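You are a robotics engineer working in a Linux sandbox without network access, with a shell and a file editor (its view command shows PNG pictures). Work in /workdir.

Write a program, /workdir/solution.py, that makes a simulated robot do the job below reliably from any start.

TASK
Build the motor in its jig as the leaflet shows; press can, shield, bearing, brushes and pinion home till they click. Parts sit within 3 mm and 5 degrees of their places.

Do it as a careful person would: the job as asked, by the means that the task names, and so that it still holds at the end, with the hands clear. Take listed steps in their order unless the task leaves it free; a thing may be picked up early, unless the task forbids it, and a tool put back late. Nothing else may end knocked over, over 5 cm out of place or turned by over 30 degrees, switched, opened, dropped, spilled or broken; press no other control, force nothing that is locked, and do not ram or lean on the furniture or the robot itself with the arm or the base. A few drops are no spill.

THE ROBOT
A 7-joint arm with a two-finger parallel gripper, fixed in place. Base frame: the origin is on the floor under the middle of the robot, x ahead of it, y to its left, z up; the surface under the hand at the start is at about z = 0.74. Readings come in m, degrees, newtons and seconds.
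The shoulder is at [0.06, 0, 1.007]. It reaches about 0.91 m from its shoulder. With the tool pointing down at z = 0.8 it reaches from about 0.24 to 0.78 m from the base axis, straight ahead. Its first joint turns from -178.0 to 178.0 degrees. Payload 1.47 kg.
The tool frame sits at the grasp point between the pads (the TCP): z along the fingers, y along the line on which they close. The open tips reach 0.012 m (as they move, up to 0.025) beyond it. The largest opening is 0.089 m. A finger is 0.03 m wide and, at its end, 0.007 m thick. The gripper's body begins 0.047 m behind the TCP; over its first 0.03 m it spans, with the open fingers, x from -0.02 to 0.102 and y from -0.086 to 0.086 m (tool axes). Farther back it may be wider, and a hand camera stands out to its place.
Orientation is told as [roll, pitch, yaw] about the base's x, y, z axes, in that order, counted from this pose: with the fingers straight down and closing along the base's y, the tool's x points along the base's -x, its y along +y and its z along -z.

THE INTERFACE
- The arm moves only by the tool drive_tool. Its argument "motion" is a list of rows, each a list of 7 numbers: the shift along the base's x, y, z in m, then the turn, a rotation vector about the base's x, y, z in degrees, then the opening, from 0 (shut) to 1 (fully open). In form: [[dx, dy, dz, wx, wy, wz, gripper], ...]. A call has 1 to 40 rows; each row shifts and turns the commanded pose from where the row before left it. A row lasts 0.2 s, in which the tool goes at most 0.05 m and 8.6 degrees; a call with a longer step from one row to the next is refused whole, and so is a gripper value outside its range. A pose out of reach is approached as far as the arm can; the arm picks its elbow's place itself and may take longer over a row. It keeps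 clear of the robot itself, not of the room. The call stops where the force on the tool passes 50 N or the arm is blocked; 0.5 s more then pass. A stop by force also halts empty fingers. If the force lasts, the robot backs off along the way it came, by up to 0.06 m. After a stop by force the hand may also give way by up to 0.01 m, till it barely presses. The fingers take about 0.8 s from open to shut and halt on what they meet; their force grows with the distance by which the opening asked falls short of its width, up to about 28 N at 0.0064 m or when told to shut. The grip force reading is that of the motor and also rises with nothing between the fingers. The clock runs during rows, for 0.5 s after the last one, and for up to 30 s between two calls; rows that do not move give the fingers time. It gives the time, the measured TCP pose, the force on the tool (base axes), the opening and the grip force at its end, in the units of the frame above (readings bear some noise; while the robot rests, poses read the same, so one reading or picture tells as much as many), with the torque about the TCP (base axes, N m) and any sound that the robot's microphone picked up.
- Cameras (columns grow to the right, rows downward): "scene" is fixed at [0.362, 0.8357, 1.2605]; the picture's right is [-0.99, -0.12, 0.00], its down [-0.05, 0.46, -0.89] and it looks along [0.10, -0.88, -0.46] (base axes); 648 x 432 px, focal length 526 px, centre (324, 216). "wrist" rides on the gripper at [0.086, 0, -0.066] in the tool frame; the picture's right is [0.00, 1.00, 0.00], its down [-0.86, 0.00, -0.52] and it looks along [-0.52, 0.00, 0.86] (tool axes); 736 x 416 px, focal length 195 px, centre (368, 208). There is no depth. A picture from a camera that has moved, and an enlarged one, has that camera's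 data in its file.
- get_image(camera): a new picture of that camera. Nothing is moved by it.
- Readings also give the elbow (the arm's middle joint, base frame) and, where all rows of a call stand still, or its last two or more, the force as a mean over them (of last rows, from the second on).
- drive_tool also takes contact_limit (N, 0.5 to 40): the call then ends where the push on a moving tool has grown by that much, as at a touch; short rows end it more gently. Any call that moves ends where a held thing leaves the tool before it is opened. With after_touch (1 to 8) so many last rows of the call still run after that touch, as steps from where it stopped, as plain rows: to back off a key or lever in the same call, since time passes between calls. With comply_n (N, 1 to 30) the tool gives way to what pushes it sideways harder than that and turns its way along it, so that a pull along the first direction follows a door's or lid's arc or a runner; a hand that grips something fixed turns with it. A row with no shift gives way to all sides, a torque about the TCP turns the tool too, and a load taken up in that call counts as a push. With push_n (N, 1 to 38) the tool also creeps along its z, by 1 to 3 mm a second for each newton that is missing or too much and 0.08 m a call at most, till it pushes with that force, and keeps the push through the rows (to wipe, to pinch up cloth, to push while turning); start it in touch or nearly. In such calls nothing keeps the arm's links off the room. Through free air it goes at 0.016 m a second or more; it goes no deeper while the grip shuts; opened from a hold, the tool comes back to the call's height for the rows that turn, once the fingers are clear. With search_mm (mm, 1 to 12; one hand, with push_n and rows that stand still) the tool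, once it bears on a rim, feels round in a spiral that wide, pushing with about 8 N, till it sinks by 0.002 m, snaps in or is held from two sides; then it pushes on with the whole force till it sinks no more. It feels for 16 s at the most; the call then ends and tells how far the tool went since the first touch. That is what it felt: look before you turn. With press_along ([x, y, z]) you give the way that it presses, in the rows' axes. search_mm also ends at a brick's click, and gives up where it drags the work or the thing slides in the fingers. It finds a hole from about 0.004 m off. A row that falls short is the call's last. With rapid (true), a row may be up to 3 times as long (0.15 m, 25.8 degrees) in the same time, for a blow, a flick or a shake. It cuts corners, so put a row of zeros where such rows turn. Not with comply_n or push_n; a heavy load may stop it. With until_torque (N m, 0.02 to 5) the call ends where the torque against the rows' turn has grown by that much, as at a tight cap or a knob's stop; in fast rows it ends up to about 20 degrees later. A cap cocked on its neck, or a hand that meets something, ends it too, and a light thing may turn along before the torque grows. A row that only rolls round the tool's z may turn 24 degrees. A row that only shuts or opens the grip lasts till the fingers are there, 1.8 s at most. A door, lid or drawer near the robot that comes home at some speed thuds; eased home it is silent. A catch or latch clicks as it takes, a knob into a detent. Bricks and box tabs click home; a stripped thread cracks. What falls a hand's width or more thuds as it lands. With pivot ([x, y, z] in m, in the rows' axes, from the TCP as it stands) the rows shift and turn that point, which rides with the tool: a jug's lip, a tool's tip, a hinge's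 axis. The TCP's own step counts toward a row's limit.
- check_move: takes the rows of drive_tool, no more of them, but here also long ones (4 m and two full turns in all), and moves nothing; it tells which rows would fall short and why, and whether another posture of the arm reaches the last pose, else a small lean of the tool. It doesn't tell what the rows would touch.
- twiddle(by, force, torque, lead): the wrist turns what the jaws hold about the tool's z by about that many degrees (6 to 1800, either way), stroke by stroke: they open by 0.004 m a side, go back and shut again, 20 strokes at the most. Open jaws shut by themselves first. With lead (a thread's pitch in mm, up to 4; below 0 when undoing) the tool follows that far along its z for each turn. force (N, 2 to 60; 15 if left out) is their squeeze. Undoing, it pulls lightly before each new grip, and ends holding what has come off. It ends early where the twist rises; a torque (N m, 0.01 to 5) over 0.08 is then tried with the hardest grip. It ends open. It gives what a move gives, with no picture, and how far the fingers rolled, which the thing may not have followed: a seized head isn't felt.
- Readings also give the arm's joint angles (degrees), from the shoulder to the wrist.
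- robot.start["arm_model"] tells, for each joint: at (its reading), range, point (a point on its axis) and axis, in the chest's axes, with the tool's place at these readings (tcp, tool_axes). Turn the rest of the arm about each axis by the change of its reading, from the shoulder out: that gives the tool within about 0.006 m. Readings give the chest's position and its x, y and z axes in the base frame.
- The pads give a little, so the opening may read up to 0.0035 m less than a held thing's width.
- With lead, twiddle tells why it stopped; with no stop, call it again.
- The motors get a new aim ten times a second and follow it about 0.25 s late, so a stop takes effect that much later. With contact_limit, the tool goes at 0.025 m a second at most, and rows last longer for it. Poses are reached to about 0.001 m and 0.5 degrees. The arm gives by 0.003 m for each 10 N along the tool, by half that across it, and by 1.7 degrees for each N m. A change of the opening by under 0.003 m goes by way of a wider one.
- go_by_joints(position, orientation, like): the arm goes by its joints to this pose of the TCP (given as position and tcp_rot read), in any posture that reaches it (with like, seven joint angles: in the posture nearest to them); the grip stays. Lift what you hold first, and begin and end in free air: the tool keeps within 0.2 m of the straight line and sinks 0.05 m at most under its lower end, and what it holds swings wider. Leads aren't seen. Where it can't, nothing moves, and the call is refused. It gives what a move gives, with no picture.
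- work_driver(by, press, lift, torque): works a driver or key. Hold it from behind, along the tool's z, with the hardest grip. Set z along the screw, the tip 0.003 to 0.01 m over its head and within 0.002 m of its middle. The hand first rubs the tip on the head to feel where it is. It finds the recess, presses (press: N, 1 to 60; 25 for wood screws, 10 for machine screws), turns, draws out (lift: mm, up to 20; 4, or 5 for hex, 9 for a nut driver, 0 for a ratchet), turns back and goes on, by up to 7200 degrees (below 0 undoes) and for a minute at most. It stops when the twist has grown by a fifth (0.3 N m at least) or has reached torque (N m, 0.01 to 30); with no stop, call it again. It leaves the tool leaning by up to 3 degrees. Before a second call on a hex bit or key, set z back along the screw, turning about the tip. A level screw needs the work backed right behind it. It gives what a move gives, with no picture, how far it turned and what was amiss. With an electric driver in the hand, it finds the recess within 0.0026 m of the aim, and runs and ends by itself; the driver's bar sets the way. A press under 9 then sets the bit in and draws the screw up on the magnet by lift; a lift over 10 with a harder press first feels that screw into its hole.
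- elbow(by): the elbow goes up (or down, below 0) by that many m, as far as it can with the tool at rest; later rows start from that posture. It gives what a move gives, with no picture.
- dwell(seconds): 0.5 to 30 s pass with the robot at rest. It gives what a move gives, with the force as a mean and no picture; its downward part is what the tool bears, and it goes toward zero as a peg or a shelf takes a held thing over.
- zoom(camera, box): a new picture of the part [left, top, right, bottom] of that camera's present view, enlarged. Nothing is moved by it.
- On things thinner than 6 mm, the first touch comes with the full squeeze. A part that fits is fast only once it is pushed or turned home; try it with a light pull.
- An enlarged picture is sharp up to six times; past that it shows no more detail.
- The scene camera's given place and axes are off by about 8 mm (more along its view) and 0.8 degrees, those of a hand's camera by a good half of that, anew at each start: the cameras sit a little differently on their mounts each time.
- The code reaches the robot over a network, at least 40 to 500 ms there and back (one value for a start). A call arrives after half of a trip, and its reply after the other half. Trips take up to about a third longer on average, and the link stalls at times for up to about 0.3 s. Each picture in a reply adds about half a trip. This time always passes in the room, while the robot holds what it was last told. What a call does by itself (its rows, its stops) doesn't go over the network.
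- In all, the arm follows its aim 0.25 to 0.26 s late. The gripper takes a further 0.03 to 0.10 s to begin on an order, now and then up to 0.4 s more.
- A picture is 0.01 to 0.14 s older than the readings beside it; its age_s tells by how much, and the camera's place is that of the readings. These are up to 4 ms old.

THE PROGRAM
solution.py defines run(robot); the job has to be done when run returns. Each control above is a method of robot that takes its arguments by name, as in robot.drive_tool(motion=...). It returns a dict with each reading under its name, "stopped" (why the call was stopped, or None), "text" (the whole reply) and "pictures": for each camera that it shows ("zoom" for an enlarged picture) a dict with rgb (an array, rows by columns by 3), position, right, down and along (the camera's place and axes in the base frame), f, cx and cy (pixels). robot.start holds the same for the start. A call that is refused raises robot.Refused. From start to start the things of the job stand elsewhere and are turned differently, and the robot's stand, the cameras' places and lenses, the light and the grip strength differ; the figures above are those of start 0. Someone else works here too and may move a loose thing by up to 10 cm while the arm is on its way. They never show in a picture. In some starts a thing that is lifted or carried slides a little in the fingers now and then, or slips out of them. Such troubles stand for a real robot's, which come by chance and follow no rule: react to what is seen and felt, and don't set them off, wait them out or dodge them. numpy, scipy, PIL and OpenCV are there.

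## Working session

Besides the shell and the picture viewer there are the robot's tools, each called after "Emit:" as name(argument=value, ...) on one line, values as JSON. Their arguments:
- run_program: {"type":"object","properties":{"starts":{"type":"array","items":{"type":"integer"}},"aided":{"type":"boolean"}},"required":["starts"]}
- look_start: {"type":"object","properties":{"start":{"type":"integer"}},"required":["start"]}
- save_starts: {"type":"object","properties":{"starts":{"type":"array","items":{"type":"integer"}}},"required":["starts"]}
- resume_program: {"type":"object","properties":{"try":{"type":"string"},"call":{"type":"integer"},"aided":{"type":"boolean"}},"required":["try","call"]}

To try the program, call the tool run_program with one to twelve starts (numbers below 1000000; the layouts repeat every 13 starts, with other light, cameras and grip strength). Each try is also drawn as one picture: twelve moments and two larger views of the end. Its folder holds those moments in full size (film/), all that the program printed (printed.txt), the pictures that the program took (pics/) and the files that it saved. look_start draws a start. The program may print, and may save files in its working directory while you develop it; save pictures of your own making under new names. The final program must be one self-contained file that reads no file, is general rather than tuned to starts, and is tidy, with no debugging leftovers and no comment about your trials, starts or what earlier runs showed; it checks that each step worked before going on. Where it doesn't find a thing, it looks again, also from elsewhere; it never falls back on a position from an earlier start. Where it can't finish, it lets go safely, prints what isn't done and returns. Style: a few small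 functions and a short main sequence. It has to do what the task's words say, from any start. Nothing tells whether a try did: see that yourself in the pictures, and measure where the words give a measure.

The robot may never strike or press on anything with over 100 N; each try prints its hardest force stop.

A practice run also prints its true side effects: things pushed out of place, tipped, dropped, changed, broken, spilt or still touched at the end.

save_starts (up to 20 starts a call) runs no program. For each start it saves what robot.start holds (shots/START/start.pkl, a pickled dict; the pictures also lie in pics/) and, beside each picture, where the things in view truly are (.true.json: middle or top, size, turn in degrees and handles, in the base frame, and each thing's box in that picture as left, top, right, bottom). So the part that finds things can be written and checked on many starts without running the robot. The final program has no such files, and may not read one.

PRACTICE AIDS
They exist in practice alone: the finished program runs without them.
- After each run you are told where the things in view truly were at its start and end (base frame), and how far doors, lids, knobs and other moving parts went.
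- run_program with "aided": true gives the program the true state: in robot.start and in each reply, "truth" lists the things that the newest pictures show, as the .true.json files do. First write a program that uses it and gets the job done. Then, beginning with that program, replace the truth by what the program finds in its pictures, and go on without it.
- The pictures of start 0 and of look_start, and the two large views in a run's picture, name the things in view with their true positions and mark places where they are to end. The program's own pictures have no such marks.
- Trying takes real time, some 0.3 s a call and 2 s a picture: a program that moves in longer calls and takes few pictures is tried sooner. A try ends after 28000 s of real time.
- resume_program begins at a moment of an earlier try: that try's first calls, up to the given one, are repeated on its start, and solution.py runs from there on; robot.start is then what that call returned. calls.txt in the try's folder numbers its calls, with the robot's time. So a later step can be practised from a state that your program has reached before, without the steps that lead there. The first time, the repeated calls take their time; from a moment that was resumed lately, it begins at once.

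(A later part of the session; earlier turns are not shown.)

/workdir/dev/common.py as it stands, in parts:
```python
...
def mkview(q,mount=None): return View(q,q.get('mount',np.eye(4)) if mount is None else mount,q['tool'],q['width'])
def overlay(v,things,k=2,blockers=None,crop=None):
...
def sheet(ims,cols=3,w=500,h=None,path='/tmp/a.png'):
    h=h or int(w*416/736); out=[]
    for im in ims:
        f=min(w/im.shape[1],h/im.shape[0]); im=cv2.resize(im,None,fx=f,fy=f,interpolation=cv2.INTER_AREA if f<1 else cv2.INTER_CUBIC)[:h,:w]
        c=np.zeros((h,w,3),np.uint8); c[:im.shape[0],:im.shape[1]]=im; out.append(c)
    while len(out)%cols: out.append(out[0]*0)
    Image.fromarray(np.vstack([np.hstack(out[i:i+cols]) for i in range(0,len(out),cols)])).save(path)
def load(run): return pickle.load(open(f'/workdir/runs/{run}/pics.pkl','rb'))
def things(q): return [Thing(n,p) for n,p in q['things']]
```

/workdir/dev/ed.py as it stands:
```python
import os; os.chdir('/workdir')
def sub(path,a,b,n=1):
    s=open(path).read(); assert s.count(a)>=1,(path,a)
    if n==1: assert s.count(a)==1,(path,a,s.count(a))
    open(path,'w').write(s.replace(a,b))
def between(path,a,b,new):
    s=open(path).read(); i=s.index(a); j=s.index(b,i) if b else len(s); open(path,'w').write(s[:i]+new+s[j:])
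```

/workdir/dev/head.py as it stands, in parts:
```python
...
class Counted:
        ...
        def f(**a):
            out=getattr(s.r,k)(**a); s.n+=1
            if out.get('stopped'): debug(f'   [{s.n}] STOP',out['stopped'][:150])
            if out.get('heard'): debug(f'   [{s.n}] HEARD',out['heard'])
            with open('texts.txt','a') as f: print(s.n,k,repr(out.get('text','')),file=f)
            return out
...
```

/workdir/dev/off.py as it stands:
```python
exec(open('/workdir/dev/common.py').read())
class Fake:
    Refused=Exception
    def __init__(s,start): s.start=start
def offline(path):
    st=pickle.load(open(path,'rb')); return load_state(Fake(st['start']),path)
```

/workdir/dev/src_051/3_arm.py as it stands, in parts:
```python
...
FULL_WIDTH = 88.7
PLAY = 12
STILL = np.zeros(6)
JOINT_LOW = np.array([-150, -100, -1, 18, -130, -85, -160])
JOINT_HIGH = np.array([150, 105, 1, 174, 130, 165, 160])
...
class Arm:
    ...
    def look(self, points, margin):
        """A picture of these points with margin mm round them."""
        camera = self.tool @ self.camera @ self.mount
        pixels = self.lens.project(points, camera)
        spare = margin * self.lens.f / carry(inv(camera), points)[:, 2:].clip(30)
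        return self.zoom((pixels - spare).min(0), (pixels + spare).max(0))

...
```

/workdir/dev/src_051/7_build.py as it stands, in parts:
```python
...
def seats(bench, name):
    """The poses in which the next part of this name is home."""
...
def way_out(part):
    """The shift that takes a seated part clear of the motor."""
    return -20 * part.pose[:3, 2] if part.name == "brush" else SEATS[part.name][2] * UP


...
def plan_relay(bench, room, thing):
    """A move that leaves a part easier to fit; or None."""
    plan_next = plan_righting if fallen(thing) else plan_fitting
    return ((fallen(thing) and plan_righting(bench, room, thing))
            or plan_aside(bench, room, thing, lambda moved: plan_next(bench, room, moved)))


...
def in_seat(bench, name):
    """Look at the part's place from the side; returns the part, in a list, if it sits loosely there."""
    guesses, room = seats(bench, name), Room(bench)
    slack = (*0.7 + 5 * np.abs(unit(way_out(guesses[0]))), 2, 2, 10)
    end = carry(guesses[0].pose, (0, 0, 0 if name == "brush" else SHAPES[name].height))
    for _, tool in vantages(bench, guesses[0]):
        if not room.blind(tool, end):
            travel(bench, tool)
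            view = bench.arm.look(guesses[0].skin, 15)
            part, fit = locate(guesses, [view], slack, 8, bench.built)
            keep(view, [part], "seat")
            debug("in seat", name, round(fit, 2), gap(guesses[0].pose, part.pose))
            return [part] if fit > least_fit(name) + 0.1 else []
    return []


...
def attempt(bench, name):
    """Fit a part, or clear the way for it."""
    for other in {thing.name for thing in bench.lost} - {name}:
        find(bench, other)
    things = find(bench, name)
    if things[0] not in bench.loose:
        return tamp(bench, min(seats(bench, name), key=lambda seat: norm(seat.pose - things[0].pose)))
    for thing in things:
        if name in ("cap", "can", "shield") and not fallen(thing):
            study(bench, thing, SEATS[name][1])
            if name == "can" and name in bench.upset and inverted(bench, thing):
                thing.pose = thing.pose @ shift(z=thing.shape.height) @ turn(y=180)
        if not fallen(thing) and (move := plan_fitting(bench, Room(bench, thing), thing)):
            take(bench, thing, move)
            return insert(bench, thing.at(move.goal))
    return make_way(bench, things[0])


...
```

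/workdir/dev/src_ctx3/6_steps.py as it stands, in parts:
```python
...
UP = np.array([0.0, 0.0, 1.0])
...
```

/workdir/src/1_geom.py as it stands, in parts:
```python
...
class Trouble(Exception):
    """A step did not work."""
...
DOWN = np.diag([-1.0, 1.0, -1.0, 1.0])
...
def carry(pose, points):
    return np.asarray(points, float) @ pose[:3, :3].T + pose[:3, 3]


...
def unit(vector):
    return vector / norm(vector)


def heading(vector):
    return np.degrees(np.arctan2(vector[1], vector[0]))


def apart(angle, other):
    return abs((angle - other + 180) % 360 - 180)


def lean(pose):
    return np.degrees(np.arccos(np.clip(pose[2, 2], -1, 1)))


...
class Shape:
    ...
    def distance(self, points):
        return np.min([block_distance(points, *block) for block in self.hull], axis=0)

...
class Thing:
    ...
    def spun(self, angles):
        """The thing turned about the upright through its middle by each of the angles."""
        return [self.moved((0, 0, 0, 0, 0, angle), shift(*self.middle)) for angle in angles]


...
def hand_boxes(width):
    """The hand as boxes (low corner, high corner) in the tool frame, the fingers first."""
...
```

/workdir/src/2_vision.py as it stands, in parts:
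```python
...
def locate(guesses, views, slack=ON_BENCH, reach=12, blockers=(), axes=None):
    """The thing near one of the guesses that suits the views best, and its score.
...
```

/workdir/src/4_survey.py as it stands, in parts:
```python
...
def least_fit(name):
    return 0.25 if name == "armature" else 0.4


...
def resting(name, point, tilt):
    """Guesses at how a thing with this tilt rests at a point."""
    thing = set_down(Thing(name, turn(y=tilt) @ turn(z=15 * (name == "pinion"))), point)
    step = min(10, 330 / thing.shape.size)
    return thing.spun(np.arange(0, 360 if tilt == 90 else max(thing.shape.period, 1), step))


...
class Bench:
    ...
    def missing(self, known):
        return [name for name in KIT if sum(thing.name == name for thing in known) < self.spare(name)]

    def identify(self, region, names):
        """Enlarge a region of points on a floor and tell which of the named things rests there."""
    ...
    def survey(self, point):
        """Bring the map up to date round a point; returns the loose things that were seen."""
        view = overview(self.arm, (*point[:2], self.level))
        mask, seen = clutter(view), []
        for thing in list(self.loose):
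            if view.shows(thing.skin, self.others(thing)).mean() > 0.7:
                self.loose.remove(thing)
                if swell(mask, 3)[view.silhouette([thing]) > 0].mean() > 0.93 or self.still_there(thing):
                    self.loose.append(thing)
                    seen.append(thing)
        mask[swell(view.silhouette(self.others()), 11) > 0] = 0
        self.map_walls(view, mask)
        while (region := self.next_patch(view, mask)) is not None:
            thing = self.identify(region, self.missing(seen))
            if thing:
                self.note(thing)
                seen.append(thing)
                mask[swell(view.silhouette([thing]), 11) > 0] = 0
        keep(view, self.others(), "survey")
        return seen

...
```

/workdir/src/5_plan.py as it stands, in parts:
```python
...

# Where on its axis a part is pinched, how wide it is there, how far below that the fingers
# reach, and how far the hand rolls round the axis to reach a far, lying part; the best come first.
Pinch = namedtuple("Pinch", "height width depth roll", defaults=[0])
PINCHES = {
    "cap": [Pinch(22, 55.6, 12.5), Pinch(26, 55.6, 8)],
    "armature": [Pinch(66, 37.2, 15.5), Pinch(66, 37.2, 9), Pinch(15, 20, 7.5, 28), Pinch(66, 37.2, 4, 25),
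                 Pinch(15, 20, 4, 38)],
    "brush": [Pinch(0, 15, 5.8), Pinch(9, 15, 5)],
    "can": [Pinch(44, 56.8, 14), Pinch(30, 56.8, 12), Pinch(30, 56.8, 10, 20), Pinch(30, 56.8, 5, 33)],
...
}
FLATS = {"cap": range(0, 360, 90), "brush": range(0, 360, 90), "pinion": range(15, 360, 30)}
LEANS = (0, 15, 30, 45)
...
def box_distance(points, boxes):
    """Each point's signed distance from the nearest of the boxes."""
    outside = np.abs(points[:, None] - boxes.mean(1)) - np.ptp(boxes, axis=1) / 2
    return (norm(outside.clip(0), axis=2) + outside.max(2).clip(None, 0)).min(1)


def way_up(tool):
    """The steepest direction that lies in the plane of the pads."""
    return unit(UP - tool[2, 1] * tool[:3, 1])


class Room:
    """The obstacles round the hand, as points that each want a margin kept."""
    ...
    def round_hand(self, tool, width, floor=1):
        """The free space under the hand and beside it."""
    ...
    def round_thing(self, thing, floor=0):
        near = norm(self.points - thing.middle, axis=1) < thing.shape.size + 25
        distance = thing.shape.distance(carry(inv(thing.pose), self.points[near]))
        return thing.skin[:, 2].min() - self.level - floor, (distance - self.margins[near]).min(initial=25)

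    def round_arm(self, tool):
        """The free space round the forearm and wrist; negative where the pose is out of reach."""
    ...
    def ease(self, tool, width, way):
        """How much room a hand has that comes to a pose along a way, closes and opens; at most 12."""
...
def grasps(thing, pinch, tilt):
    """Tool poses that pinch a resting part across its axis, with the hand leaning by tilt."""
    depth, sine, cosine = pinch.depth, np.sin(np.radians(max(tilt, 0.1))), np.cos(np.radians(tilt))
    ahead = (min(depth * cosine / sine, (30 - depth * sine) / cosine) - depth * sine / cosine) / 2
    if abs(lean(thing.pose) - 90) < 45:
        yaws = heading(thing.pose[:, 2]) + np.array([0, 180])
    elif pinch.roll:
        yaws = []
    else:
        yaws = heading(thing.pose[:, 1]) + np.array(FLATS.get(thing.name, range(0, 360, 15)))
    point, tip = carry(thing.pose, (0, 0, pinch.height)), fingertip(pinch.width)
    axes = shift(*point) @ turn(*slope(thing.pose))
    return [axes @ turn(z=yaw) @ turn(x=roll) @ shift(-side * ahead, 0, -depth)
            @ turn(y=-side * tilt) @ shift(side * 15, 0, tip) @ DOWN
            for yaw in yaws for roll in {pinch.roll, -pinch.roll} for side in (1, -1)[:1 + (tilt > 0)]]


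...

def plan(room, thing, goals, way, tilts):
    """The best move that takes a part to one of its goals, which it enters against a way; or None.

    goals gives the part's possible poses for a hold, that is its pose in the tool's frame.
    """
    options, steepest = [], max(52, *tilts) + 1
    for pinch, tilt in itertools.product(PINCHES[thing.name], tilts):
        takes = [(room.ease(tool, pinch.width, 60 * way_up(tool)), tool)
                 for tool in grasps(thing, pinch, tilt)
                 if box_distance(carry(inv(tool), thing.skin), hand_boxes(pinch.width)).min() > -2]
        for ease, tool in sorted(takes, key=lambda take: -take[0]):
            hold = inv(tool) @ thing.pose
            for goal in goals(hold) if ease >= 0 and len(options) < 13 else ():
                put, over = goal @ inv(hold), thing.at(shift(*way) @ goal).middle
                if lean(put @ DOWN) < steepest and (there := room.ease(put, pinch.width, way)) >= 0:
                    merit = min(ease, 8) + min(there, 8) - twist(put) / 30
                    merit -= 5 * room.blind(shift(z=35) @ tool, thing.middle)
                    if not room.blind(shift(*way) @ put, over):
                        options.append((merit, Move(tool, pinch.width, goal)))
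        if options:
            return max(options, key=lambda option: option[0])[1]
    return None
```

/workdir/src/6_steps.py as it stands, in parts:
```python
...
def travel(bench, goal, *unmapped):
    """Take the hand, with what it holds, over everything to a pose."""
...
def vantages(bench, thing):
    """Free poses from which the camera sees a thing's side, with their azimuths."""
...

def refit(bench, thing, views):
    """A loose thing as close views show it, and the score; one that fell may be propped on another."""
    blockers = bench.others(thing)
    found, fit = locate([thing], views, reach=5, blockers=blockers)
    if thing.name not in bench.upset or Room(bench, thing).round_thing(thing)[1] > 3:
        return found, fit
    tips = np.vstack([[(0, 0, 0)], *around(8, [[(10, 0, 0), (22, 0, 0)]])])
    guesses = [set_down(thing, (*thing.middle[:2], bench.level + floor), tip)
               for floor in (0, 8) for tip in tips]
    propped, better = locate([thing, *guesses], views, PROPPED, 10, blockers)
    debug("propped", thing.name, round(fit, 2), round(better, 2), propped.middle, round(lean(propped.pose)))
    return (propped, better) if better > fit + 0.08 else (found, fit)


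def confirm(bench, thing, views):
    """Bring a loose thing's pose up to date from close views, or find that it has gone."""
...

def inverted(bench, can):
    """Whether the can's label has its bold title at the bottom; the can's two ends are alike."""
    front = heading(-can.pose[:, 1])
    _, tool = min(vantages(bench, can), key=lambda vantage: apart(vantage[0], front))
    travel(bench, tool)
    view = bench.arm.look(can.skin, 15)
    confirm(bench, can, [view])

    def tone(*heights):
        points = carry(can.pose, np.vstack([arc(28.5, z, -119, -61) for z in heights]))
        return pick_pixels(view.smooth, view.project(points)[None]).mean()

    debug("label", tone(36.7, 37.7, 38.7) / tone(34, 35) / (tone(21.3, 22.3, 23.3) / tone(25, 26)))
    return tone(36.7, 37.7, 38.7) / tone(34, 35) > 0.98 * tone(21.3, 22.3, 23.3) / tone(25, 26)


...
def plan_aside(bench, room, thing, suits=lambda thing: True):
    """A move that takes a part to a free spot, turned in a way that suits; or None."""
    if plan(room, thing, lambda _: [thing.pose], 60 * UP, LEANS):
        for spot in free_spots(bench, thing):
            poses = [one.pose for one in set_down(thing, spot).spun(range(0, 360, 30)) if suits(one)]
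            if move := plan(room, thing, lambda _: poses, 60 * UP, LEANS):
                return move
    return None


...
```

```bash
cd /workdir && cat > dev/t32.py <<'E'
exec(open('/workdir/dev/off.py').read())
np.set_printoptions(suppress=True,precision=1)
def last(run):
    return max(glob.glob(f'runs/{run}/state_*.pkl'),key=lambda f:int(f.split('_')[-1][:-4]))
if __name__=='__main__':
  for run,name in ('052_start77','spacer'),('052_start78','pinion'),('052_start84','pinion'),('052_start86','bearing'):
    b=offline(last(run)); t=[x for x in b.loose if x.name==name][0]; room=Room(b,t)
    print(run,name,t.middle,(t.middle-b.jig.pose[:3,3]),'axis',t.pose[:3,2], 'walls',len(b.walls))
    for pinch in PINCHES[name]:
      for tilt in 0,15,30,45,58:
        res=[]
        for tool in grasps(t,pinch,tilt):
            own=box_distance(carry(inv(tool),t.skin),hand_boxes(pinch.width)).min()
            u,be=room.round_hand(tool,pinch.width+PLAY)
            res.append((round(room.ease(tool,pinch.width,60*way_up(tool)),1),round(u,1),round(be,1),round(room.round_arm(tool)),round(own,1)))
        res=sorted(res,key=lambda r:-min(r[:3]))[:4]
        print('  ',tuple(pinch),tilt,[tuple(map(float,r)) for r in res])
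E
python3 dev/t32.py
```

```text
052_start77 spacer [596.8 182.4 746.6] [ 56.9 -17.8   7. ] axis [-1. -0. -0.] walls 0
   (5.5, 14, 3.3, 0) 0 [(-8.0, 2.8, -8.0, -1.0, 0.0), (-11.6, 2.8, -11.6, 68.0, 0.0)]
   (5.5, 14, 3.3, 0) 15 [(-2.0, 2.8, -2.0, 86.0, 0.0), (-11.8, 2.8, -11.8, -1.0, 0.0), (-15.8, 2.8, -15.8, 71.0, 0.0), (-15.8, 2.8, -15.8, 71.0, 0.0)]
   (5.5, 14, 3.3, 0) 30 [(-2.3, 2.7, -2.3, 104.0, 0.0), (-6.5, 2.7, -6.5, -1.0, 0.0), (-31.1, 2.7, -31.1, 86.0, 0.0), (-31.1, 2.7, -31.1, 86.0, 0.0)]
   (5.5, 14, 3.3, 0) 45 [(-0.4, 2.7, -0.4, -1.0, 0.0), (-18.9, -11.2, -18.9, -1.0, 0.0), (-20.8, 2.7, -20.8, -1.0, 0.0), (-20.8, -11.2, -20.8, -1.0, 0.0)]
   (5.5, 14, 3.3, 0) 58 [(-1.3, 2.7, -1.3, -1.0, 0.0), (-20.5, 2.7, -20.5, -1.0, 0.0), (-38.0, -38.0, -16.1, -1.0, 0.0), (-38.0, -38.0, -20.5, -1.0, 0.0)]
052_start78 pinion [749.6 -57.3 749.2] [ 209.5 -157.5    9.3] axis [ 0.6  0.8 -0. ] walls 2806
   (9, 18.8, 5.5, 0) 0 [(-8.6, 3.2, -10.5, 132.0, 0.0), (-23.9, 3.2, -23.9, 132.0, 0.0)]
   (9, 18.8, 5.5, 0) 15 [(-8.8, 3.2, -10.5, 162.0, 0.0), (-11.3, 3.2, -11.3, 162.0, 0.0), (-15.3, 3.2, -15.3, -1.0, 0.0), (-15.3, 3.2, -15.3, -1.0, 0.0)]
   (9, 18.8, 5.5, 0) 30 [(-8.5, 3.1, -10.5, 166.0, 0.0), (-8.5, 3.1, -10.5, 166.0, 0.0), (-29.1, 3.1, -29.1, -1.0, 0.0), (-29.1, 3.1, -29.1, -1.0, 0.0)]
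   (9, 18.8, 5.5, 0) 45 [(-6.3, 3.1, -9.8, 167.0, 0.0), (-11.0, -11.0, -9.8, 167.0, 0.0), (-43.9, 3.1, -43.9, -1.0, 0.0), (-43.9, -11.0, -43.9, -1.0, 0.0)]
   (9, 18.8, 5.5, 0) 58 [(-6.1, 3.0, -8.3, 140.0, 0.0), (-37.6, 3.0, -37.6, -1.0, 0.0), (-37.8, -37.8, -8.3, 140.0, 0.0), (-37.8, -37.8, -37.6, -1.0, 0.0)]
052_start84 pinion [473.  342.  749.2] [-67.2  42.2   9.3] axis [-0.3 -1.  -0. ] walls 0
   (9, 18.8, 5.5, 0) 0 [(-11.3, 3.2, -13.7, 113.0, 0.0), (-11.3, 3.2, -13.7, 113.0, 0.0)]
   (9, 18.8, 5.5, 0) 15 [(-4.8, 3.2, -7.1, 113.0, 0.0), (-4.8, 3.2, -7.1, 113.0, 0.0), (-14.3, 3.2, -14.3, 131.0, 0.0), (-14.3, 3.2, -14.3, 132.0, 0.0)]
   (9, 18.8, 5.5, 0) 30 [(-2.4, 3.1, -2.4, 125.0, 0.0), (-2.4, 3.1, -2.4, 125.0, 0.0), (-14.0, 3.1, -14.2, 137.0, 0.0), (-14.0, 3.1, -14.2, 137.0, 0.0)]
   (9, 18.8, 5.5, 0) 45 [(-1.4, 3.1, -1.4, 140.0, 0.0), (-11.0, -11.0, -1.4, 140.0, 0.0), (-12.0, 3.1, -14.1, 130.0, 0.0), (-12.0, -11.1, -14.1, 130.0, 0.0)]
   (9, 18.8, 5.5, 0) 58 [(-1.4, 3.0, -1.4, -1.0, 0.0), (-11.2, 3.0, -13.5, 130.0, 0.0), (-37.8, -37.8, -4.4, -1.0, 0.0), (-37.8, -37.8, -13.5, 131.0, 0.0)]
052_start86 bearing [820.7 641.8 750.7] [280.6 441.3  11. ] axis [ 0.  1. -0.] walls 4132
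   (8.8, 22, 2, 0) 0 [(-8.6, 8.5, -8.4, -1.0, 0.0), (-8.6, 8.5, -8.4, -1.0, 0.0)]
   (8.8, 22, 2, 0) 15 [(-1.0, 8.5, 0.7, -1.0, 0.0), (-3.6, 8.5, -3.6, -1.0, 0.0), (-8.7, 8.5, -8.3, -1.0, 0.0), (-8.7, 8.5, -8.3, -1.0, 0.0)]
   (8.8, 22, 2, 0) 30 [(-5.8, 8.4, -7.3, -1.0, 0.0), (-8.5, 8.4, -7.9, -1.0, 0.0), (-8.5, 8.4, -7.9, -1.0, 0.0), (-14.4, 8.4, -14.4, -1.0, 0.0)]
   (8.8, 22, 2, 0) 45 [(-2.9, 8.4, -2.3, -1.0, 0.0), (-5.9, -5.9, -2.3, -1.0, 0.0), (-18.6, 8.4, -20.2, -1.0, 0.0), (-24.9, -5.9, -24.9, -1.0, 0.0)]
   (8.8, 22, 2, 0) 58 [(-1.0, 8.3, 1.6, -1.0, 0.0), (-24.4, 8.3, -24.4, -1.0, 0.0), (-32.6, -32.6, 1.6, -1.0, 0.0), (-32.7, -32.7, -24.4, -1.0, 0.0)]
   (6, 22, 3.5, 0) 0 [(-6.8, 7.0, -6.8, -1.0, 0.0), (-6.8, 7.0, -6.8, -1.0, 0.0)]
   (6, 22, 3.5, 0) 15 [(-1.0, 7.0, 0.1, -1.0, 0.0), (-3.9, 7.0, -3.9, -1.0, 0.0), (-6.3, 7.0, -6.3, -1.0, 0.0), (-6.3, 7.0, -6.3, -1.0, 0.0)]
   (6, 22, 3.5, 0) 30 [(-5.6, 6.9, -6.4, -1.0, 0.0), (-8.0, 6.9, -7.4, -1.0, 0.0), (-8.0, 6.9, -7.4, -1.0, 0.0), (-15.0, 6.9, -15.0, -1.0, 0.0)]
   (6, 22, 3.5, 0) 45 [(-1.9, 6.9, -1.4, -1.0, 0.0), (-7.4, -7.4, -1.4, -1.0, 0.0), (-17.7, 6.9, -20.2, -1.0, 0.0), (-24.0, -7.4, -24.0, -1.0, 0.0)]
   (6, 22, 3.5, 0) 58 [(-1.0, 6.8, 2.6, -1.0, 0.0), (-24.5, 6.8, -24.5, -1.0, 0.0), (-34.1, -34.1, 2.6, -1.0, 0.0), (-34.2, -34.2, -24.5, -1.0, 0.0)]
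```

```bash
cd /workdir && awk '/STATE bearing 404/,0' runs/052_start86/log.txt | grep -v "step" | cut -c1-150 | head -40; cat dev/mc.py; nproc; python3 - <<'E'
exec(open('/workdir/dev/common.py').read())
P=load('052_start86'); ids=[i for i,q in enumerate(P) if q['name'] in('id','seat')]
i=[i for i in ids if P[i]['name']=='seat']
sel=[i[0]]+[j for j in ids if j>i[-1]][:5]
print(i,sel)
sheet([overlay(mkview(P[j]),things(P[j]),k=1) for j in sel],3,500)
E
```

```text
STATE bearing 404 t 673.7 cpu 31
in seat bearing 0.63 [  0.53   0.04 -10.8   -0.59   0.96  75.  ]
tamp
push 6 False [ 0.35 -0.34 -3.18  0.08 -0.29  0.16] [ 0.04  0.36 -0.12]
TROUBLE the bearing could not be pressed home [539.2 200.7 943. ]
STATE bearing 445 t 732.0 cpu 32
  tilts bearing [(0, np.float64(0.06), -74), (90, np.float64(0.49), 42)]
  id bearing 90 0.49 None 0.44 25
TROUBLE there is no way to take the bearing to its place [ 601.   370.1 1045.5]
STATE bearing 456 t 742.3 cpu 33
  tilts bearing [(0, np.float64(0.06), -76), (90, np.float64(0.07), -60)]
  id bearing 90 0.07 None 0.0 45
  tilts pinion [(0, np.float64(0.1), -40)]
  id pinion 0 0.1 None 0.0 45
  tilts bearing [(0, np.float64(0.12), -59), (90, np.float64(0.29), -20)]
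  id bearing 90 0.29 None 0.0 54
  tilts bearing [(0, np.float64(0.13), -56), (90, np.float64(0.09), -66)]
  id bearing 0 0.13 brass 0.0 24
  tilts pinion [(0, np.float64(0.15), -31)]
  id pinion 0 0.15 brass 0.0 24
  tilts bearing [(0, np.float64(0.2), -40), (90, np.float64(0.48), 39)]
  id bearing 90 0.48 None 0.4 28
TROUBLE there is no way to take the bearing to its place [532.6 655.5 893.1]
STATE bearing 465 t 746.6 cpu 39
  tilts pinion [(0, np.float64(0.1), -40)]
  id pinion 0 0.1 None 0.0 39
  tilts pinion [(0, np.float64(0.11), -39)]
  id pinion 0 0.11 brass 0.0 33
  tilts pinion [(0, np.float64(0.06), -46)]
  id pinion 0 0.06 None 0.0 28
  tilts pinion [(0, np.float64(0.1), -40)]
  id pinion 0 0.1 None 0.0 18
TROUBLE there is no way to take the bearing to its place [571.4 641.7 929.8]
STATE bearing 475 t 757.4 cpu 41
  tilts pinion [(0, np.float64(0.1), -40)]
  id pinion 0 0.1 None 0.0 45
  tilts pinion [(0, np.float64(0.1), -40)]
  id pinion 0 0.1 brass 0.0 26
  tilts pinion [(0, np.float64(0.09), -42)]
  id pinion 0 0.09 None 0.0 27
# mc.py N [seed] [only failed cases of file]: planner coverage on simulated drops
import os; os.environ['OMP_NUM_THREADS']=os.environ['OPENBLAS_NUM_THREADS']='1'
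exec(open('/workdir/dev/off.py').read())
import re, multiprocessing as mp
debug=lambda *a: None
STATES=[]
for d in sorted(glob.glob('/workdir/runs/046_*'))+['/workdir/runs/040_start51']:
    seen=set()
    for l in open(d+'/log.txt'):
        if l.startswith('STATE'):
            w=l.split()
            if w[1] not in seen: seen.add(w[1]); STATES.append((f'{d}/state_{w[2]}.pkl',w[1]))
MOVES=[]
def move_aside(bench,thing,move): MOVES.append(thing.name[:3]+str(round(lean(move.goal)))); thing.pose=move.goal
def make(seed):
    rng=np.random.default_rng(seed); path,name=STATES[rng.integers(len(STATES))]; b=offline(path)
    cands=[t for t in b.loose if t.name==name]
    if not cands: return None
    t=cands[0]; o=t.middle.copy(); tilt=rng.choice(RESTS[name],p={2:[.35,.65],3:[.5,.2,.3]}[len(RESTS[name])]) if name not in('armature','brush') else (90 if name=='armature' else rng.choice([90,0],p=[.8,.2]))
    for _ in range(100):
        p=o+(b.jig.middle-o)*rng.uniform(0,.8)+np.r_[rng.normal(0,35,2),0]; p[2]=b.level
        g=resting(name,p,tilt); g=g[0].spun([rng.uniform(0,360)])[0]; t.pose=g.pose
        if Room(b,t).round_thing(t)[1]>-1: return b,t,path,tilt
def case(seed):
    m=make(seed)
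    if m is None: return None
    b,t,path,tilt=m; MOVES.clear(); t0=time.process_time(); p=t.middle.copy(); near=min((Room(b,t).round_thing(t)[1],25)); ax=apart(heading(t.pose[:,2]),heading(p)); res='loop'
    for k in range(8):
        if not fallen(t) and plan_fitting(b,Room(b,t),t): res='ok'; break
        try: make_way(b,t)
        except Trouble: res='none'; break
    return seed,res,t.name,int(tilt),f'r={norm(p[:2]):.0f} jig={carry(inv(b.jig.pose),p)[:2].round()} near={near:.0f} ax={ax:.0f} {MOVES} cpu={time.process_time()-t0:.0f}'
if __name__=='__main__':
    seeds=range(int(sys.argv[1]),int(sys.argv[2])) if sys.argv[1]!='redo' else [r[0] for r in pickle.load(open(sys.argv[2],'rb')) if r[1]!='ok']
    with mp.Pool(os.cpu_count()) as P: R=[r for r in P.map(case,seeds,1) if r]
    pickle.dump(R,open(sys.argv[3],'wb'))
    import collections; c=collections.defaultdict(lambda:[0,0])
    for r in R: c[r[2],r[3]][1]+=1; c[r[2],r[3]][0]+=r[1]!='ok'
    print({f'{k[0]}{k[1]}':f'{v[0]}/{v[1]}' for k,v in sorted(c.items())})
    for r in sorted(R,key=lambda r:r[2:4]):
        if r[1]!='ok': print(*r)
2
[50, 56] [50, 59, 61, 62, 63, 64]
```

View /tmp/a.png

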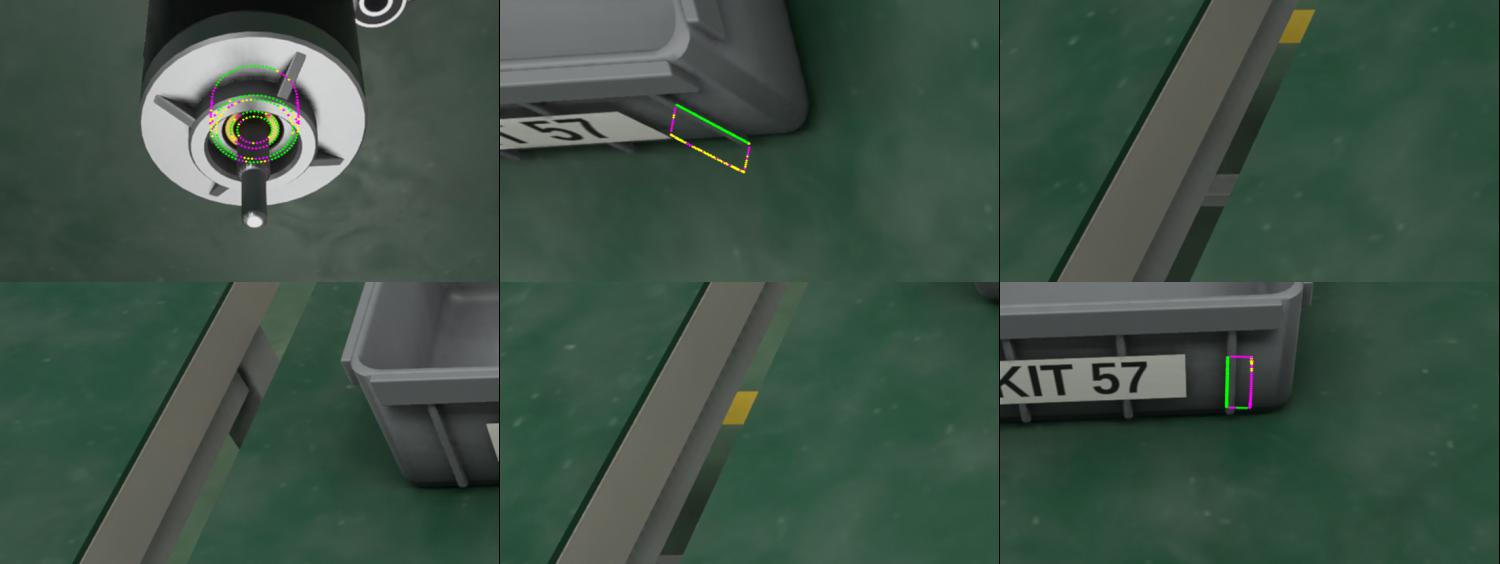

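```bash
cd /workdir && cat runs/052_*/log.txt runs/050_*/log.txt runs/046_*/log.txt runs/048_*/log.txt| grep "^  id" | awk '$6>0 {k=$2" "int(($3+45)/90)*90; a[k]=a[k]" "$4} END{for(k in a) print k":"a[k]}' | python3 -c "
import sys
for l in sorted(sys.stdin):
    k,v=l.split(':'); v=sorted(map(float,v.split())); print(k,len(v),v[:9],'med',v[len(v)//2])
"; grep -h "in seat" runs/*/log.txt | awk '$4>0.3' | head -20; grep -h propped runs/052_*/log.txt | head -40 | cut -c9- | tr '\n' ';'
```

```text
armature 0 1 [0.28] med 0.28
armature 90 61 [0.38, 0.43, 0.44, 0.44, 0.44, 0.45, 0.45, 0.45, 0.45] med 0.52
bearing 0 92 [0.41, 0.41, 0.42, 0.44, 0.47, 0.48, 0.57, 0.58, 0.58] med 0.85
bearing 90 3 [0.48, 0.49, 0.62] med 0.49
brush 0 2 [0.56, 0.67] med 0.67
brush 90 86 [0.41, 0.46, 0.55, 0.56, 0.56, 0.57, 0.59, 0.6, 0.6] med 0.69
can 0 59 [0.41, 0.41, 0.42, 0.42, 0.42, 0.42, 0.42, 0.43, 0.44] med 0.72
can 90 2 [0.66, 0.71] med 0.71
cap 0 49 [0.4, 0.4, 0.41, 0.42, 0.72, 0.74, 0.74, 0.74, 0.76] med 0.82
cap 180 1 [0.69] med 0.69
cap 90 1 [0.7] med 0.7
pinion 0 45 [0.65, 0.66, 0.67, 0.67, 0.68, 0.69, 0.69, 0.69, 0.7] med 0.79
pinion 90 2 [0.53, 0.54] med 0.54
shield 0 77 [0.4, 0.41, 0.41, 0.41, 0.41, 0.41, 0.41, 0.41, 0.41] med 0.82
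shield 180 3 [0.87, 0.88, 0.9] med 0.88
spacer 0 57 [0.44, 0.48, 0.48, 0.49, 0.49, 0.5, 0.5, 0.5, 0.51] med 0.89
spacer 90 1 [0.67] med 0.67
stand 0 39 [0.73, 0.75, 0.75, 0.76, 0.76, 0.76, 0.76, 0.77, 0.77] med 0.8
in seat shield 0.82 [   0.5    -0.08   -0.07   -0.01   -0.07 -179.95]
in seat shield 0.82 [  0.79  -0.16  -0.28  -0.06   0.06 -89.83]
in seat shield 0.82 [  0.75  -0.04  -0.14  -0.     0.04 -89.79]
in seat shield 0.83 [  0.55  -0.    -0.24  -0.05  -0.01 -89.82]
in seat shield 0.83 [  0.51   0.07  -0.15  -0.01  -0.02 -89.83]
in seat shield 0.82 [ 0.62  0.22 -0.18 -0.11  0.1   0.19]
in seat shield 0.81 [  0.82   0.23   0.11  -0.24  -0.05 -89.81]
in seat shield 0.82 [  0.76   0.07  -0.14   0.02   0.03 179.78]
in seat shield 0.82 [  1.16   0.29   0.06   0.18   0.15 179.72]
in seat shield 0.83 [  1.01   0.48  -0.12   0.09   0.19 179.65]
in seat shield 0.82 [  0.98   0.7   -0.08   0.     0.14 179.67]
in seat shield 0.83 [  0.99   0.58   0.18   0.01   0.08 179.78]
in seat shield 0.82 [ 1.05  0.33  0.01  0.03  0.08 89.78]
in seat shield 0.86 [  0.2    0.38  -0.53  -0.15  -0.26 179.86]
in seat shield 0.85 [  0.58   0.45  -0.54  -0.08  -0.25 179.82]
in seat shield 0.85 [ 0.56  0.49 -0.46  0.11 -0.18 89.86]
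in seat shield 0.85 [ 0.76  0.41 -0.65  0.1  -0.11 89.93]
in seat shield 0.86 [ 0.74  0.55 -0.54  0.06 -0.16 89.94]
in seat shield 0.85 [ 0.54  0.53 -0.64  0.1  -0.14 89.95]
in seat shield 0.86 [  0.62   0.69  -0.59  -0.05  -0.28 180.  ]
can 0.71 0.71 [727.25 309.01 769.62] 1;can 0.7 0.7 [726.85 309.34 770.19] 0;can 0.7 0.7 [726.86 309.34 770.19] 0;can 0.72 0.71 [726.77 309.57 770.02] 1;can 0.69 0.69 [727.32 309.04 769.41] 180;armature 0.52 0.53 [442.95 159.73 758.47] 90;shield 0.8 0.83 [587.97 190.98 747.99] 179;shield 0.76 0.76 [511.95 170.67 748.99] 0;shield 0.76 0.76 [511.96 170.67 748.99] 0;shield 0.73 0.73 [511.8  170.75 749.21] 0;
```

```bash
cd /workdir && cat > /tmp/e.py <<'E'
exec(open('/workdir/dev/ed.py').read())
sub('src/5_plan.py','''Pinch = namedtuple("Pinch", "height width depth roll", defaults=[0])''','''Pinch = namedtuple("Pinch", "height width depth roll yaw", defaults=[0, 0])''')
sub('src/5_plan.py','''        yaws = heading(thing.pose[:, 2]) + np.array([0, 180])
    elif pinch.roll:''','''        yaws = heading(thing.pose[:, 2]) + pinch.yaw + np.array([0, 180])
    elif pinch.roll or pinch.yaw:''')
E
python3 /tmp/e.py; cat > dev/t33.py <<'E'
import os; os.environ['OMP_NUM_THREADS']=os.environ['OPENBLAS_NUM_THREADS']='1'
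exec(open('/workdir/dev/off.py').read())
import multiprocessing as mp, collections
ST=collections.defaultdict(list)
for d in sorted(glob.glob('/workdir/runs/050_*')):
    seen=set()
    for l in open(d+'/log.txt'):
        if l.startswith('STATE'):
            w=l.split()
            if w[1] not in seen: seen.add(w[1]); ST[w[1]].append(f'{d}/state_{w[2]}.pkl')
EXTRA={'spacer':{'ends':[Pinch(4.75,9.5,2,0,90)],'shallow':[Pinch(9.5,14,2.5),Pinch(0,14,2.5)],'roll':[Pinch(4.75,14,2.5,25)],'endroll':[Pinch(4.75,9.5,0,20,90)]},
 'bearing':{'ends':[Pinch(5.5,11,-2,0,90)],'shallow':[Pinch(10.5,22,2),Pinch(0,22,2)],'roll':[Pinch(5.5,22,2,25)],'endroll':[Pinch(5.5,11,-2,20,90)]},
 'pinion':{'ends':[Pinch(8,16,1,0,90)],'shallow':[Pinch(14,18.8,3),Pinch(2,18.8,3)],'roll':[Pinch(8,18.8,3,25)],'endroll':[Pinch(8,16,0,20,90)]},
 'brush':{'ends':[Pinch(15.5,31,2,0,90)],'shallow':[Pinch(14,15,-1.5),Pinch(1,15,-1.5)],'roll':[],'endroll':[]}}
def can(room,t,pinches):
    for pinch in pinches:
        for tilt in LEANS:
            for tool in grasps(t,pinch,tilt):
                if box_distance(carry(inv(tool),t.skin),hand_boxes(pinch.width)).min()>-2 and room.ease(tool,pinch.width,60*way_up(tool))>=0: return True
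    return False
def case(seed):
    rng=np.random.default_rng(seed); name=list(EXTRA)[seed%4]; b=offline(rng.choice(ST[name])); t=[x for x in b.loose if x.name==name][0]
    b.loose=[t]; tilt=90 if name=='brush' else rng.choice([0,90])
    while True:
        x,y=rng.uniform(-80,80),rng.uniform(-95,95); on=abs(x)<47 and abs(y)<61
        t.pose=resting(name,carry(b.jig.pose,(x,y,8*on)),tilt)[0].spun([rng.uniform(0,360)])[0].pose
        if min(o.shape.distance(carry(inv(o.pose),t.skin)).min() for o in b.built)>-.6: break
    room=Room(b,t)
    if can(room,t,PINCHES[name]): return name,tilt,on,'base',(x,y)
    return name,tilt,on,'+'.join(k for k,p in EXTRA[name].items() if can(room,t,p)) or 'NONE',(round(x),round(y))
if __name__=='__main__':
    with mp.Pool(2) as P: R=P.map(case,range(400),4)
    c=collections.defaultdict(collections.Counter)
    for r in R: c[r[0],int(r[1]),bool(r[2])][r[3]]+=1
    for k in sorted(c): print(k,dict(c[k].most_common()))
    print([(r[0][:3],int(r[1]),r[4]) for r in R if r[3]=='NONE'][:60])
E
time python3 dev/t33.py
```

```text
('bearing', 0, False) {'base': 34, 'shallow': 2}
('bearing', 0, True) {'base': 6, 'NONE': 6}
('bearing', 90, False) {'base': 32, 'ends+endroll': 2, 'ends+shallow+endroll': 1, 'endroll': 1, 'ends+shallow': 1}
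('bearing', 90, True) {'ends+endroll': 8, 'NONE': 2, 'endroll': 2, 'shallow': 1, 'ends+roll+endroll': 1, 'ends+roll': 1}
('brush', 90, False) {'base': 57, 'shallow': 14, 'ends+shallow': 9}
('brush', 90, True) {'base': 8, 'shallow': 6, 'ends+shallow': 2, 'ends': 2, 'NONE': 2}
('pinion', 0, False) {'base': 32, 'shallow': 1}
('pinion', 0, True) {'NONE': 6, 'base': 5}
('pinion', 90, False) {'base': 33, 'ends+endroll': 6, 'ends+shallow+endroll': 4, 'shallow+endroll': 2, 'endroll': 1, 'ends+shallow': 1}
('pinion', 90, True) {'NONE': 4, 'endroll': 2, 'base': 1, 'shallow+endroll': 1, 'ends+roll+endroll': 1}
('spacer', 0, False) {'base': 29, 'NONE': 2, 'shallow': 2}
('spacer', 0, True) {'base': 3, 'NONE': 2}
('spacer', 90, False) {'base': 39, 'ends': 3, 'NONE': 2, 'shallow': 1, 'ends+shallow': 1}
('spacer', 90, True) {'NONE': 8, 'endroll': 3, 'ends+roll': 1, 'roll+endroll': 1, 'shallow+endroll': 1, 'ends+roll+endroll': 1, 'roll': 1}
[('bea', 90, (5, 50)), ('spa', 0, (56, 33)), ('bea', 90, (8, -49)), ('spa', 90, (64, 47)), ('spa', 0, (54, 21)), ('pin', 90, (46, 11)), ('spa', 90, (8, 45)), ('pin', 90, (26, -56)), ('bea', 0, (36, -50)), ('bea', 0, (12, 51)), ('spa', 90, (-13, 43)), ('pin', 90, (16, 57)), ('spa', 90, (40, -35)), ('spa', 90, (-22, -42)), ('pin', 90, (0, 49)), ('pin', 0, (-29, 54)), ('pin', 0, (4, 47)), ('bru', 90, (-4, 53)), ('bea', 0, (-8, -49)), ('bru', 90, (-3, 46)), ('spa', 90, (34, 44)), ('spa', 90, (0, -43)), ('spa', 90, (64, -22)), ('spa', 90, (8, -47)), ('pin', 0, (13, -59)), ('spa', 90, (10, 52)), ('bea', 0, (12, 57)), ('spa', 0, (11, 53)), ('spa', 0, (-15, 55)), ('pin', 0, (15, -55)), ('pin', 0, (10, -45)), ('bea', 0, (-22, -52)), ('pin', 0, (-21, 52)), ('bea', 0, (47, 6))]
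real	1m17.353s
user	2m25.824s
sys	0m2.681s
```

```bash
cd /workdir && cat > /tmp/e.py <<'E'
exec(open('/workdir/dev/ed.py').read())
sub('src/5_plan.py','''# Where on its axis a part is pinched, how wide it is there, how far below that the fingers
# reach, and how far the hand rolls round the axis to reach a far, lying part; the best come first.
''','''# Where on its axis a part is pinched, how wide it is there, how far below that the fingers
# reach, and how far the hand rolls and yaws to get at a lying part; the best come first.
''')
sub('src/5_plan.py','''FLATS = {''','''# Pinches that serve only to fetch a fallen part out of a tight spot.
SNATCHES = {
    "brush": [Pinch(14, 15, -1.5), Pinch(1, 15, -1.5), Pinch(15.5, 31, 2, 0, 90)],
    "spacer": [Pinch(4.75, 9.5, 2, 0, 90), Pinch(4.75, 9.5, 0, 20, 90), Pinch(9.5, 14, 2.5)],
    "bearing": [Pinch(5.5, 11, -2, 0, 90), Pinch(5.5, 11, -2, 20, 90), Pinch(10.5, 22, 2)],
    "pinion": [Pinch(8, 16, 1, 0, 90), Pinch(8, 16, 0, 20, 90), Pinch(14, 18.8, 3)],
}
FLATS = {''')
sub('src/5_plan.py','''def plan(room, thing, goals, way, tilts):''','''def plan(room, thing, goals, way, tilts, snatches=()):''')
sub('src/5_plan.py','''itertools.product(PINCHES[thing.name], tilts)''','''itertools.product([*PINCHES[thing.name], *snatches], tilts)''')
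sub('src/5_plan.py','''    """Tool poses that pinch a resting part across its axis, with the hand leaning by tilt."""''','''    """Tool poses for a pinch on a resting part, with the hand leaning by tilt."""''')
sub('src/6_steps.py','''    if plan(room, thing, lambda _: [thing.pose], 60 * UP, LEANS):
''','''    snatches = SNATCHES.get(thing.name, ()) if thing.name in bench.upset else ()
    if plan(room, thing, lambda _: [thing.pose], 60 * UP, LEANS, snatches):
''')
sub('src/6_steps.py','''            if move := plan(room, thing, lambda _: poses, 60 * UP, LEANS):''','''            if move := plan(room, thing, lambda _: poses, 60 * UP, LEANS, snatches):''')
sub('src/6_steps.py','''def refit(bench, thing, views):
    """A loose thing as close views show it, and the score; one that fell may be propped on another."""
''','''def cramped(bench, thing):
    """Whether a part has fallen so near to something that it may be propped on it."""
    return thing.name in bench.upset and Room(bench, thing).round_thing(thing)[1] < 15


def refit(bench, thing, views):
    """A loose thing as close views show it, and the score of that fit."""
''')
sub('src/6_steps.py','''    if thing.name not in bench.upset or Room(bench, thing).round_thing(thing)[1] > 3:
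''','''    if not cramped(bench, thing):
''')
between('src/6_steps.py','def inverted(','    def tone(','''def inspect(bench, thing, side):
    """Confirm a loose thing from the side that a vector points to; returns the view."""
    for _, tool in sorted(vantages(bench, thing), key=lambda vantage: apart(vantage[0], heading(side))):
        travel(bench, tool)
        view = bench.arm.look(thing.skin, 15)
        confirm(bench, thing, [view])
        return view
    raise Trouble(f"there is no room to look at the {thing.name}")


def inverted(bench, can):
    """Whether the can's label has its bold title at the bottom; the can's two ends are alike."""
    view = inspect(bench, can, -can.pose[:, 1])

''')
sub('src/7_build.py','''    for thing in things:
        if name in''','''    for thing in things:
        if cramped(bench, thing):
            inspect(bench, thing, thing.middle - bench.jig.middle)
        if name in''')
sub('src/7_build.py','''    guesses, room = seats(bench, name), Room(bench)
    slack = (*0.7 + 5 * np.abs(unit(way_out(guesses[0]))), 2, 2, 10)
''','''    guesses, room = seats(bench, name), Room(bench)
    out = unit(way_out(guesses[0]))
''')
sub('src/7_build.py','''locate(guesses, [view], slack, 8, bench.built)''','''locate(guesses, [view], (*0.7 + 5 * np.abs(out), 2, 2, 10), 8, bench.built)''')
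sub('src/7_build.py','''            return [part] if fit > least_fit(name) + 0.1 else []
''','''            proud = (part.middle - guesses[0].middle) @ out
            return [part] if fit > least_fit(name) + 0.1 and proud > -3 else []
''')
sub('src/4_survey.py','''            thing = self.identify(region, self.missing(seen))
            if thing:
''','''            within_reach = norm(region.mean(0)[:2]) < REACH
            if within_reach and (thing := self.identify(region, self.missing(seen))):
''')
sub('src/3_arm.py','''PLAY = 12
''','''PLAY = 12
REACH = 1000
''')
E
python3 /tmp/e.py; cat > dev/t34.py <<'E'
__name__='x'
exec(open('/workdir/dev/t32.py').read())
debug=lambda *a: None
for run,name in ('052_start77','spacer'),('052_start78','pinion'),('052_start84','pinion'):
    b=offline(last(run)); t=[x for x in b.loose if x.name==name][0]; t0=time.time()
    m=plan_relay(b,Room(b,t),t); print(run,m and (m.width,round(lean(m.tool@DOWN)),m.goal[:3,3]),cramped(b,t),round(time.time()-t0,1))
E
python3 dev/t34.py; for s in 77 78 84 86; do grep STATE runs/052_start$s/log.txt | tail -10 | head -2; done
```

```text
052_start77 None True 0.8
052_start78 (16, 20, array([ 535.1, -106. ,  749.2])) True 6.2
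052_start84 (16, 15, array([370.8, 293.8, 749.2])) True 6.6
STATE spacer 322 t 561.1 cpu 38
STATE spacer 338 t 590.7 cpu 40
STATE pinion 539 t 1053.5 cpu 56
STATE pinion 555 t 1080.4 cpu 57
STATE pinion 485 t 937.8 cpu 59
STATE pinion 503 t 967.4 cpu 60
STATE bearing 364 t 606.1 cpu 29
STATE bearing 379 t 632.4 cpu 30
```

```bash
cd /workdir && cat > /tmp/e.py <<'E'
exec(open('/workdir/dev/ed.py').read())
sub('src/5_plan.py','Pinch(9.5, 14, 2.5)],','Pinch(9.5, 14, 2.5), Pinch(0, 14, 2.5)],')
sub('src/5_plan.py','Pinch(10.5, 22, 2)],','Pinch(10.5, 22, 2), Pinch(0.5, 22, 2)],')
sub('src/5_plan.py','Pinch(14, 18.8, 3)],','Pinch(14, 18.8, 3), Pinch(2, 18.8, 3)],')
E
python3 /tmp/e.py; python3 dev/t34.py; awk 'length>110' src/*.py | grep -v debug; ./res.sh 052_start77 338 1
```

```text
052_start77 (14, 15, array([544.7,   0.3, 746.6])) True 6.0
052_start78 (16, 20, array([ 535.1, -106. ,  749.2])) True 6.2
052_start84 (16, 15, array([370.8, 293.8, 749.2])) True 6.2
    "spacer": [Pinch(4.75, 9.5, 2, 0, 90), Pinch(4.75, 9.5, 0, 20, 90), Pinch(9.5, 14, 2.5), Pinch(0, 14, 2.5)],
```

Emit:
resume_program(try="052_start77", call=338)

```text
start 77: the program ran to its end; ended at 761 s after 82 calls; force stops 0; side effects: none; picture: runs/053_start77/film.png
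truly, at the start (base frame, m): brush end cap middle [0.462, 0.334, 0.76], turned -98.0 degrees; wound armature middle [0.652, 0.25, 0.759], turned 93.0 degrees; brass spacer middle [0.669, 0.089, 0.745], turned -69.0 degrees; motor can middle [0.712, 0.387, 0.77], turned 140.0 degrees; front shield middle [0.71, 0.165, 0.749], turned -116.0 degrees; front bearing middle [0.277, 0.131, 0.745], turned -58.0 degrees; brush cartridge middle [0.505, 0.063, 0.747], turned -20.0 degrees; brush cartridge middle [0.48, -0.013, 0.747], turned 0.0 degrees; motor pinion middle [0.549, 0.089, 0.748], turned 24.0 degrees; armature stand middle [0.54, 0.435, 0.756], turned -90.0 degrees
truly, at the end (base frame, m): brush end cap middle [0.54, 0.2, 0.78], turned -90.0 degrees; wound armature middle [0.54, 0.2, 0.827], turned 116.0 degrees; brass spacer middle [0.54, 0.2, 0.857], turned -33.0 degrees; motor can middle [0.54, 0.2, 0.824], turned -90.0 degrees; front shield middle [0.71, 0.165, 0.749], turned -116.0 degrees; front bearing middle [0.277, 0.131, 0.745], turned -58.0 degrees; brush cartridge middle [0.54, 0.168, 0.783], turned 0.0 degrees; brush cartridge middle [0.54, 0.232, 0.783], turned 180.0 degrees; motor pinion middle [0.366, 0.3, 0.748], turned 56.0 degrees; armature stand middle [0.54, 0.435, 0.756], turned -90.0 degrees; leaflet middle [0.887, 0.237, 0.873], turned -88.0 degrees
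```

```bash
cd /workdir && python3 dev/summ.py 053; cat > /tmp/e.py <<'E'
exec(open('/workdir/dev/ed.py').read())
between('src/5_plan.py','SNATCHES = {','FLATS = {','''SNATCHES = {
    "brush": [(14, 15, -1.5), (1, 15, -1.5), (15.5, 31, 2, 0, 90)],
    "spacer": [(4.75, 9.5, 2, 0, 90), (4.75, 9.5, 0, 20, 90), (9.5, 14, 2.5), (0, 14, 2.5)],
    "bearing": [(5.5, 11, -2, 0, 90), (5.5, 11, -2, 20, 90), (10.5, 22, 2), (0.5, 22, 2)],
    "pinion": [(8, 16, 1, 0, 90), (8, 16, 0, 20, 90), (14, 18.8, 3), (2, 18.8, 3)],
}
''')
sub('src/6_steps.py','''    snatches = SNATCHES.get(thing.name, ()) if thing.name in bench.upset else ()
''','''    snatches = [Pinch(*pinch) for pinch in SNATCHES.get(thing.name, ()) if thing.name in bench.upset]
''')
E
python3 /tmp/e.py; ./res.sh 052_start86 379 1
```

```text
053_start77 | spacer@338 MOVE:spacer t15 | spacer@357 MOVE:spacer | spacer@374 MOVE:spacer t58 | spacer@388 t15 p-0.3 END cpu 15
```

Emit:
resume_program(try="052_start86", call=379)

```text
start 86: the program crashed; ended at 1554 s after 733 calls; force stops 0; side effects: none; picture: runs/054_start86/film.png
truly, at the start (base frame, m): brush end cap middle [0.42, 0.236, 0.76], turned 106.0 degrees; wound armature middle [0.328, 0.356, 0.759], turned -49.0 degrees; brass spacer middle [0.647, 0.28, 0.745], turned -53.0 degrees; motor can middle [0.694, 0.141, 0.77], turned -99.0 degrees; front shield middle [0.628, -0.024, 0.749], turned -35.0 degrees; front bearing middle [0.455, 0.107, 0.745], turned -55.0 degrees; brush cartridge middle [0.381, 0.135, 0.747], turned -26.0 degrees; brush cartridge middle [0.554, 0.079, 0.747], turned -16.0 degrees; motor pinion middle [0.575, -0.102, 0.748], turned -170.0 degrees
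truly, at the end (base frame, m): brush end cap middle [0.54, 0.2, 0.78], turned 90.0 degrees; wound armature middle [0.54, 0.2, 0.827], turned 19.0 degrees; motor can middle [0.54, 0.2, 0.824], turned -90.0 degrees; front shield middle [0.54, 0.2, 0.859], turned 1.0 degrees; front bearing middle [0.571, 0.151, 0.753], turned 115.0 degrees; brush cartridge middle [0.54, 0.168, 0.783], turned 0.0 degrees; brush cartridge middle [0.54, 0.231, 0.783], turned 180.0 degrees; motor pinion middle [0.575, -0.102, 0.748], turned -170.0 degrees
the bearing was not found
the bearing was not found
the bearing was not found
the bearing was not found
the bearing was not found
the bearing was not found
the bearing was not found
the bearing was not found
the bearing was not found
the bearing was not found
Traceback (most recent call last):
  File "solution.py", line 1610, in run
    for name in ORDER[len(b.built)-1:][:1]: fit_part(b,name)
                                            ~~~~~~~~^^^^^^^^
  File "solution.py", line 1539, in fit_part
    raise Trouble(f"the {name} could not be fitted")
<run_path>.Trouble: the bearing could not be fitted
```

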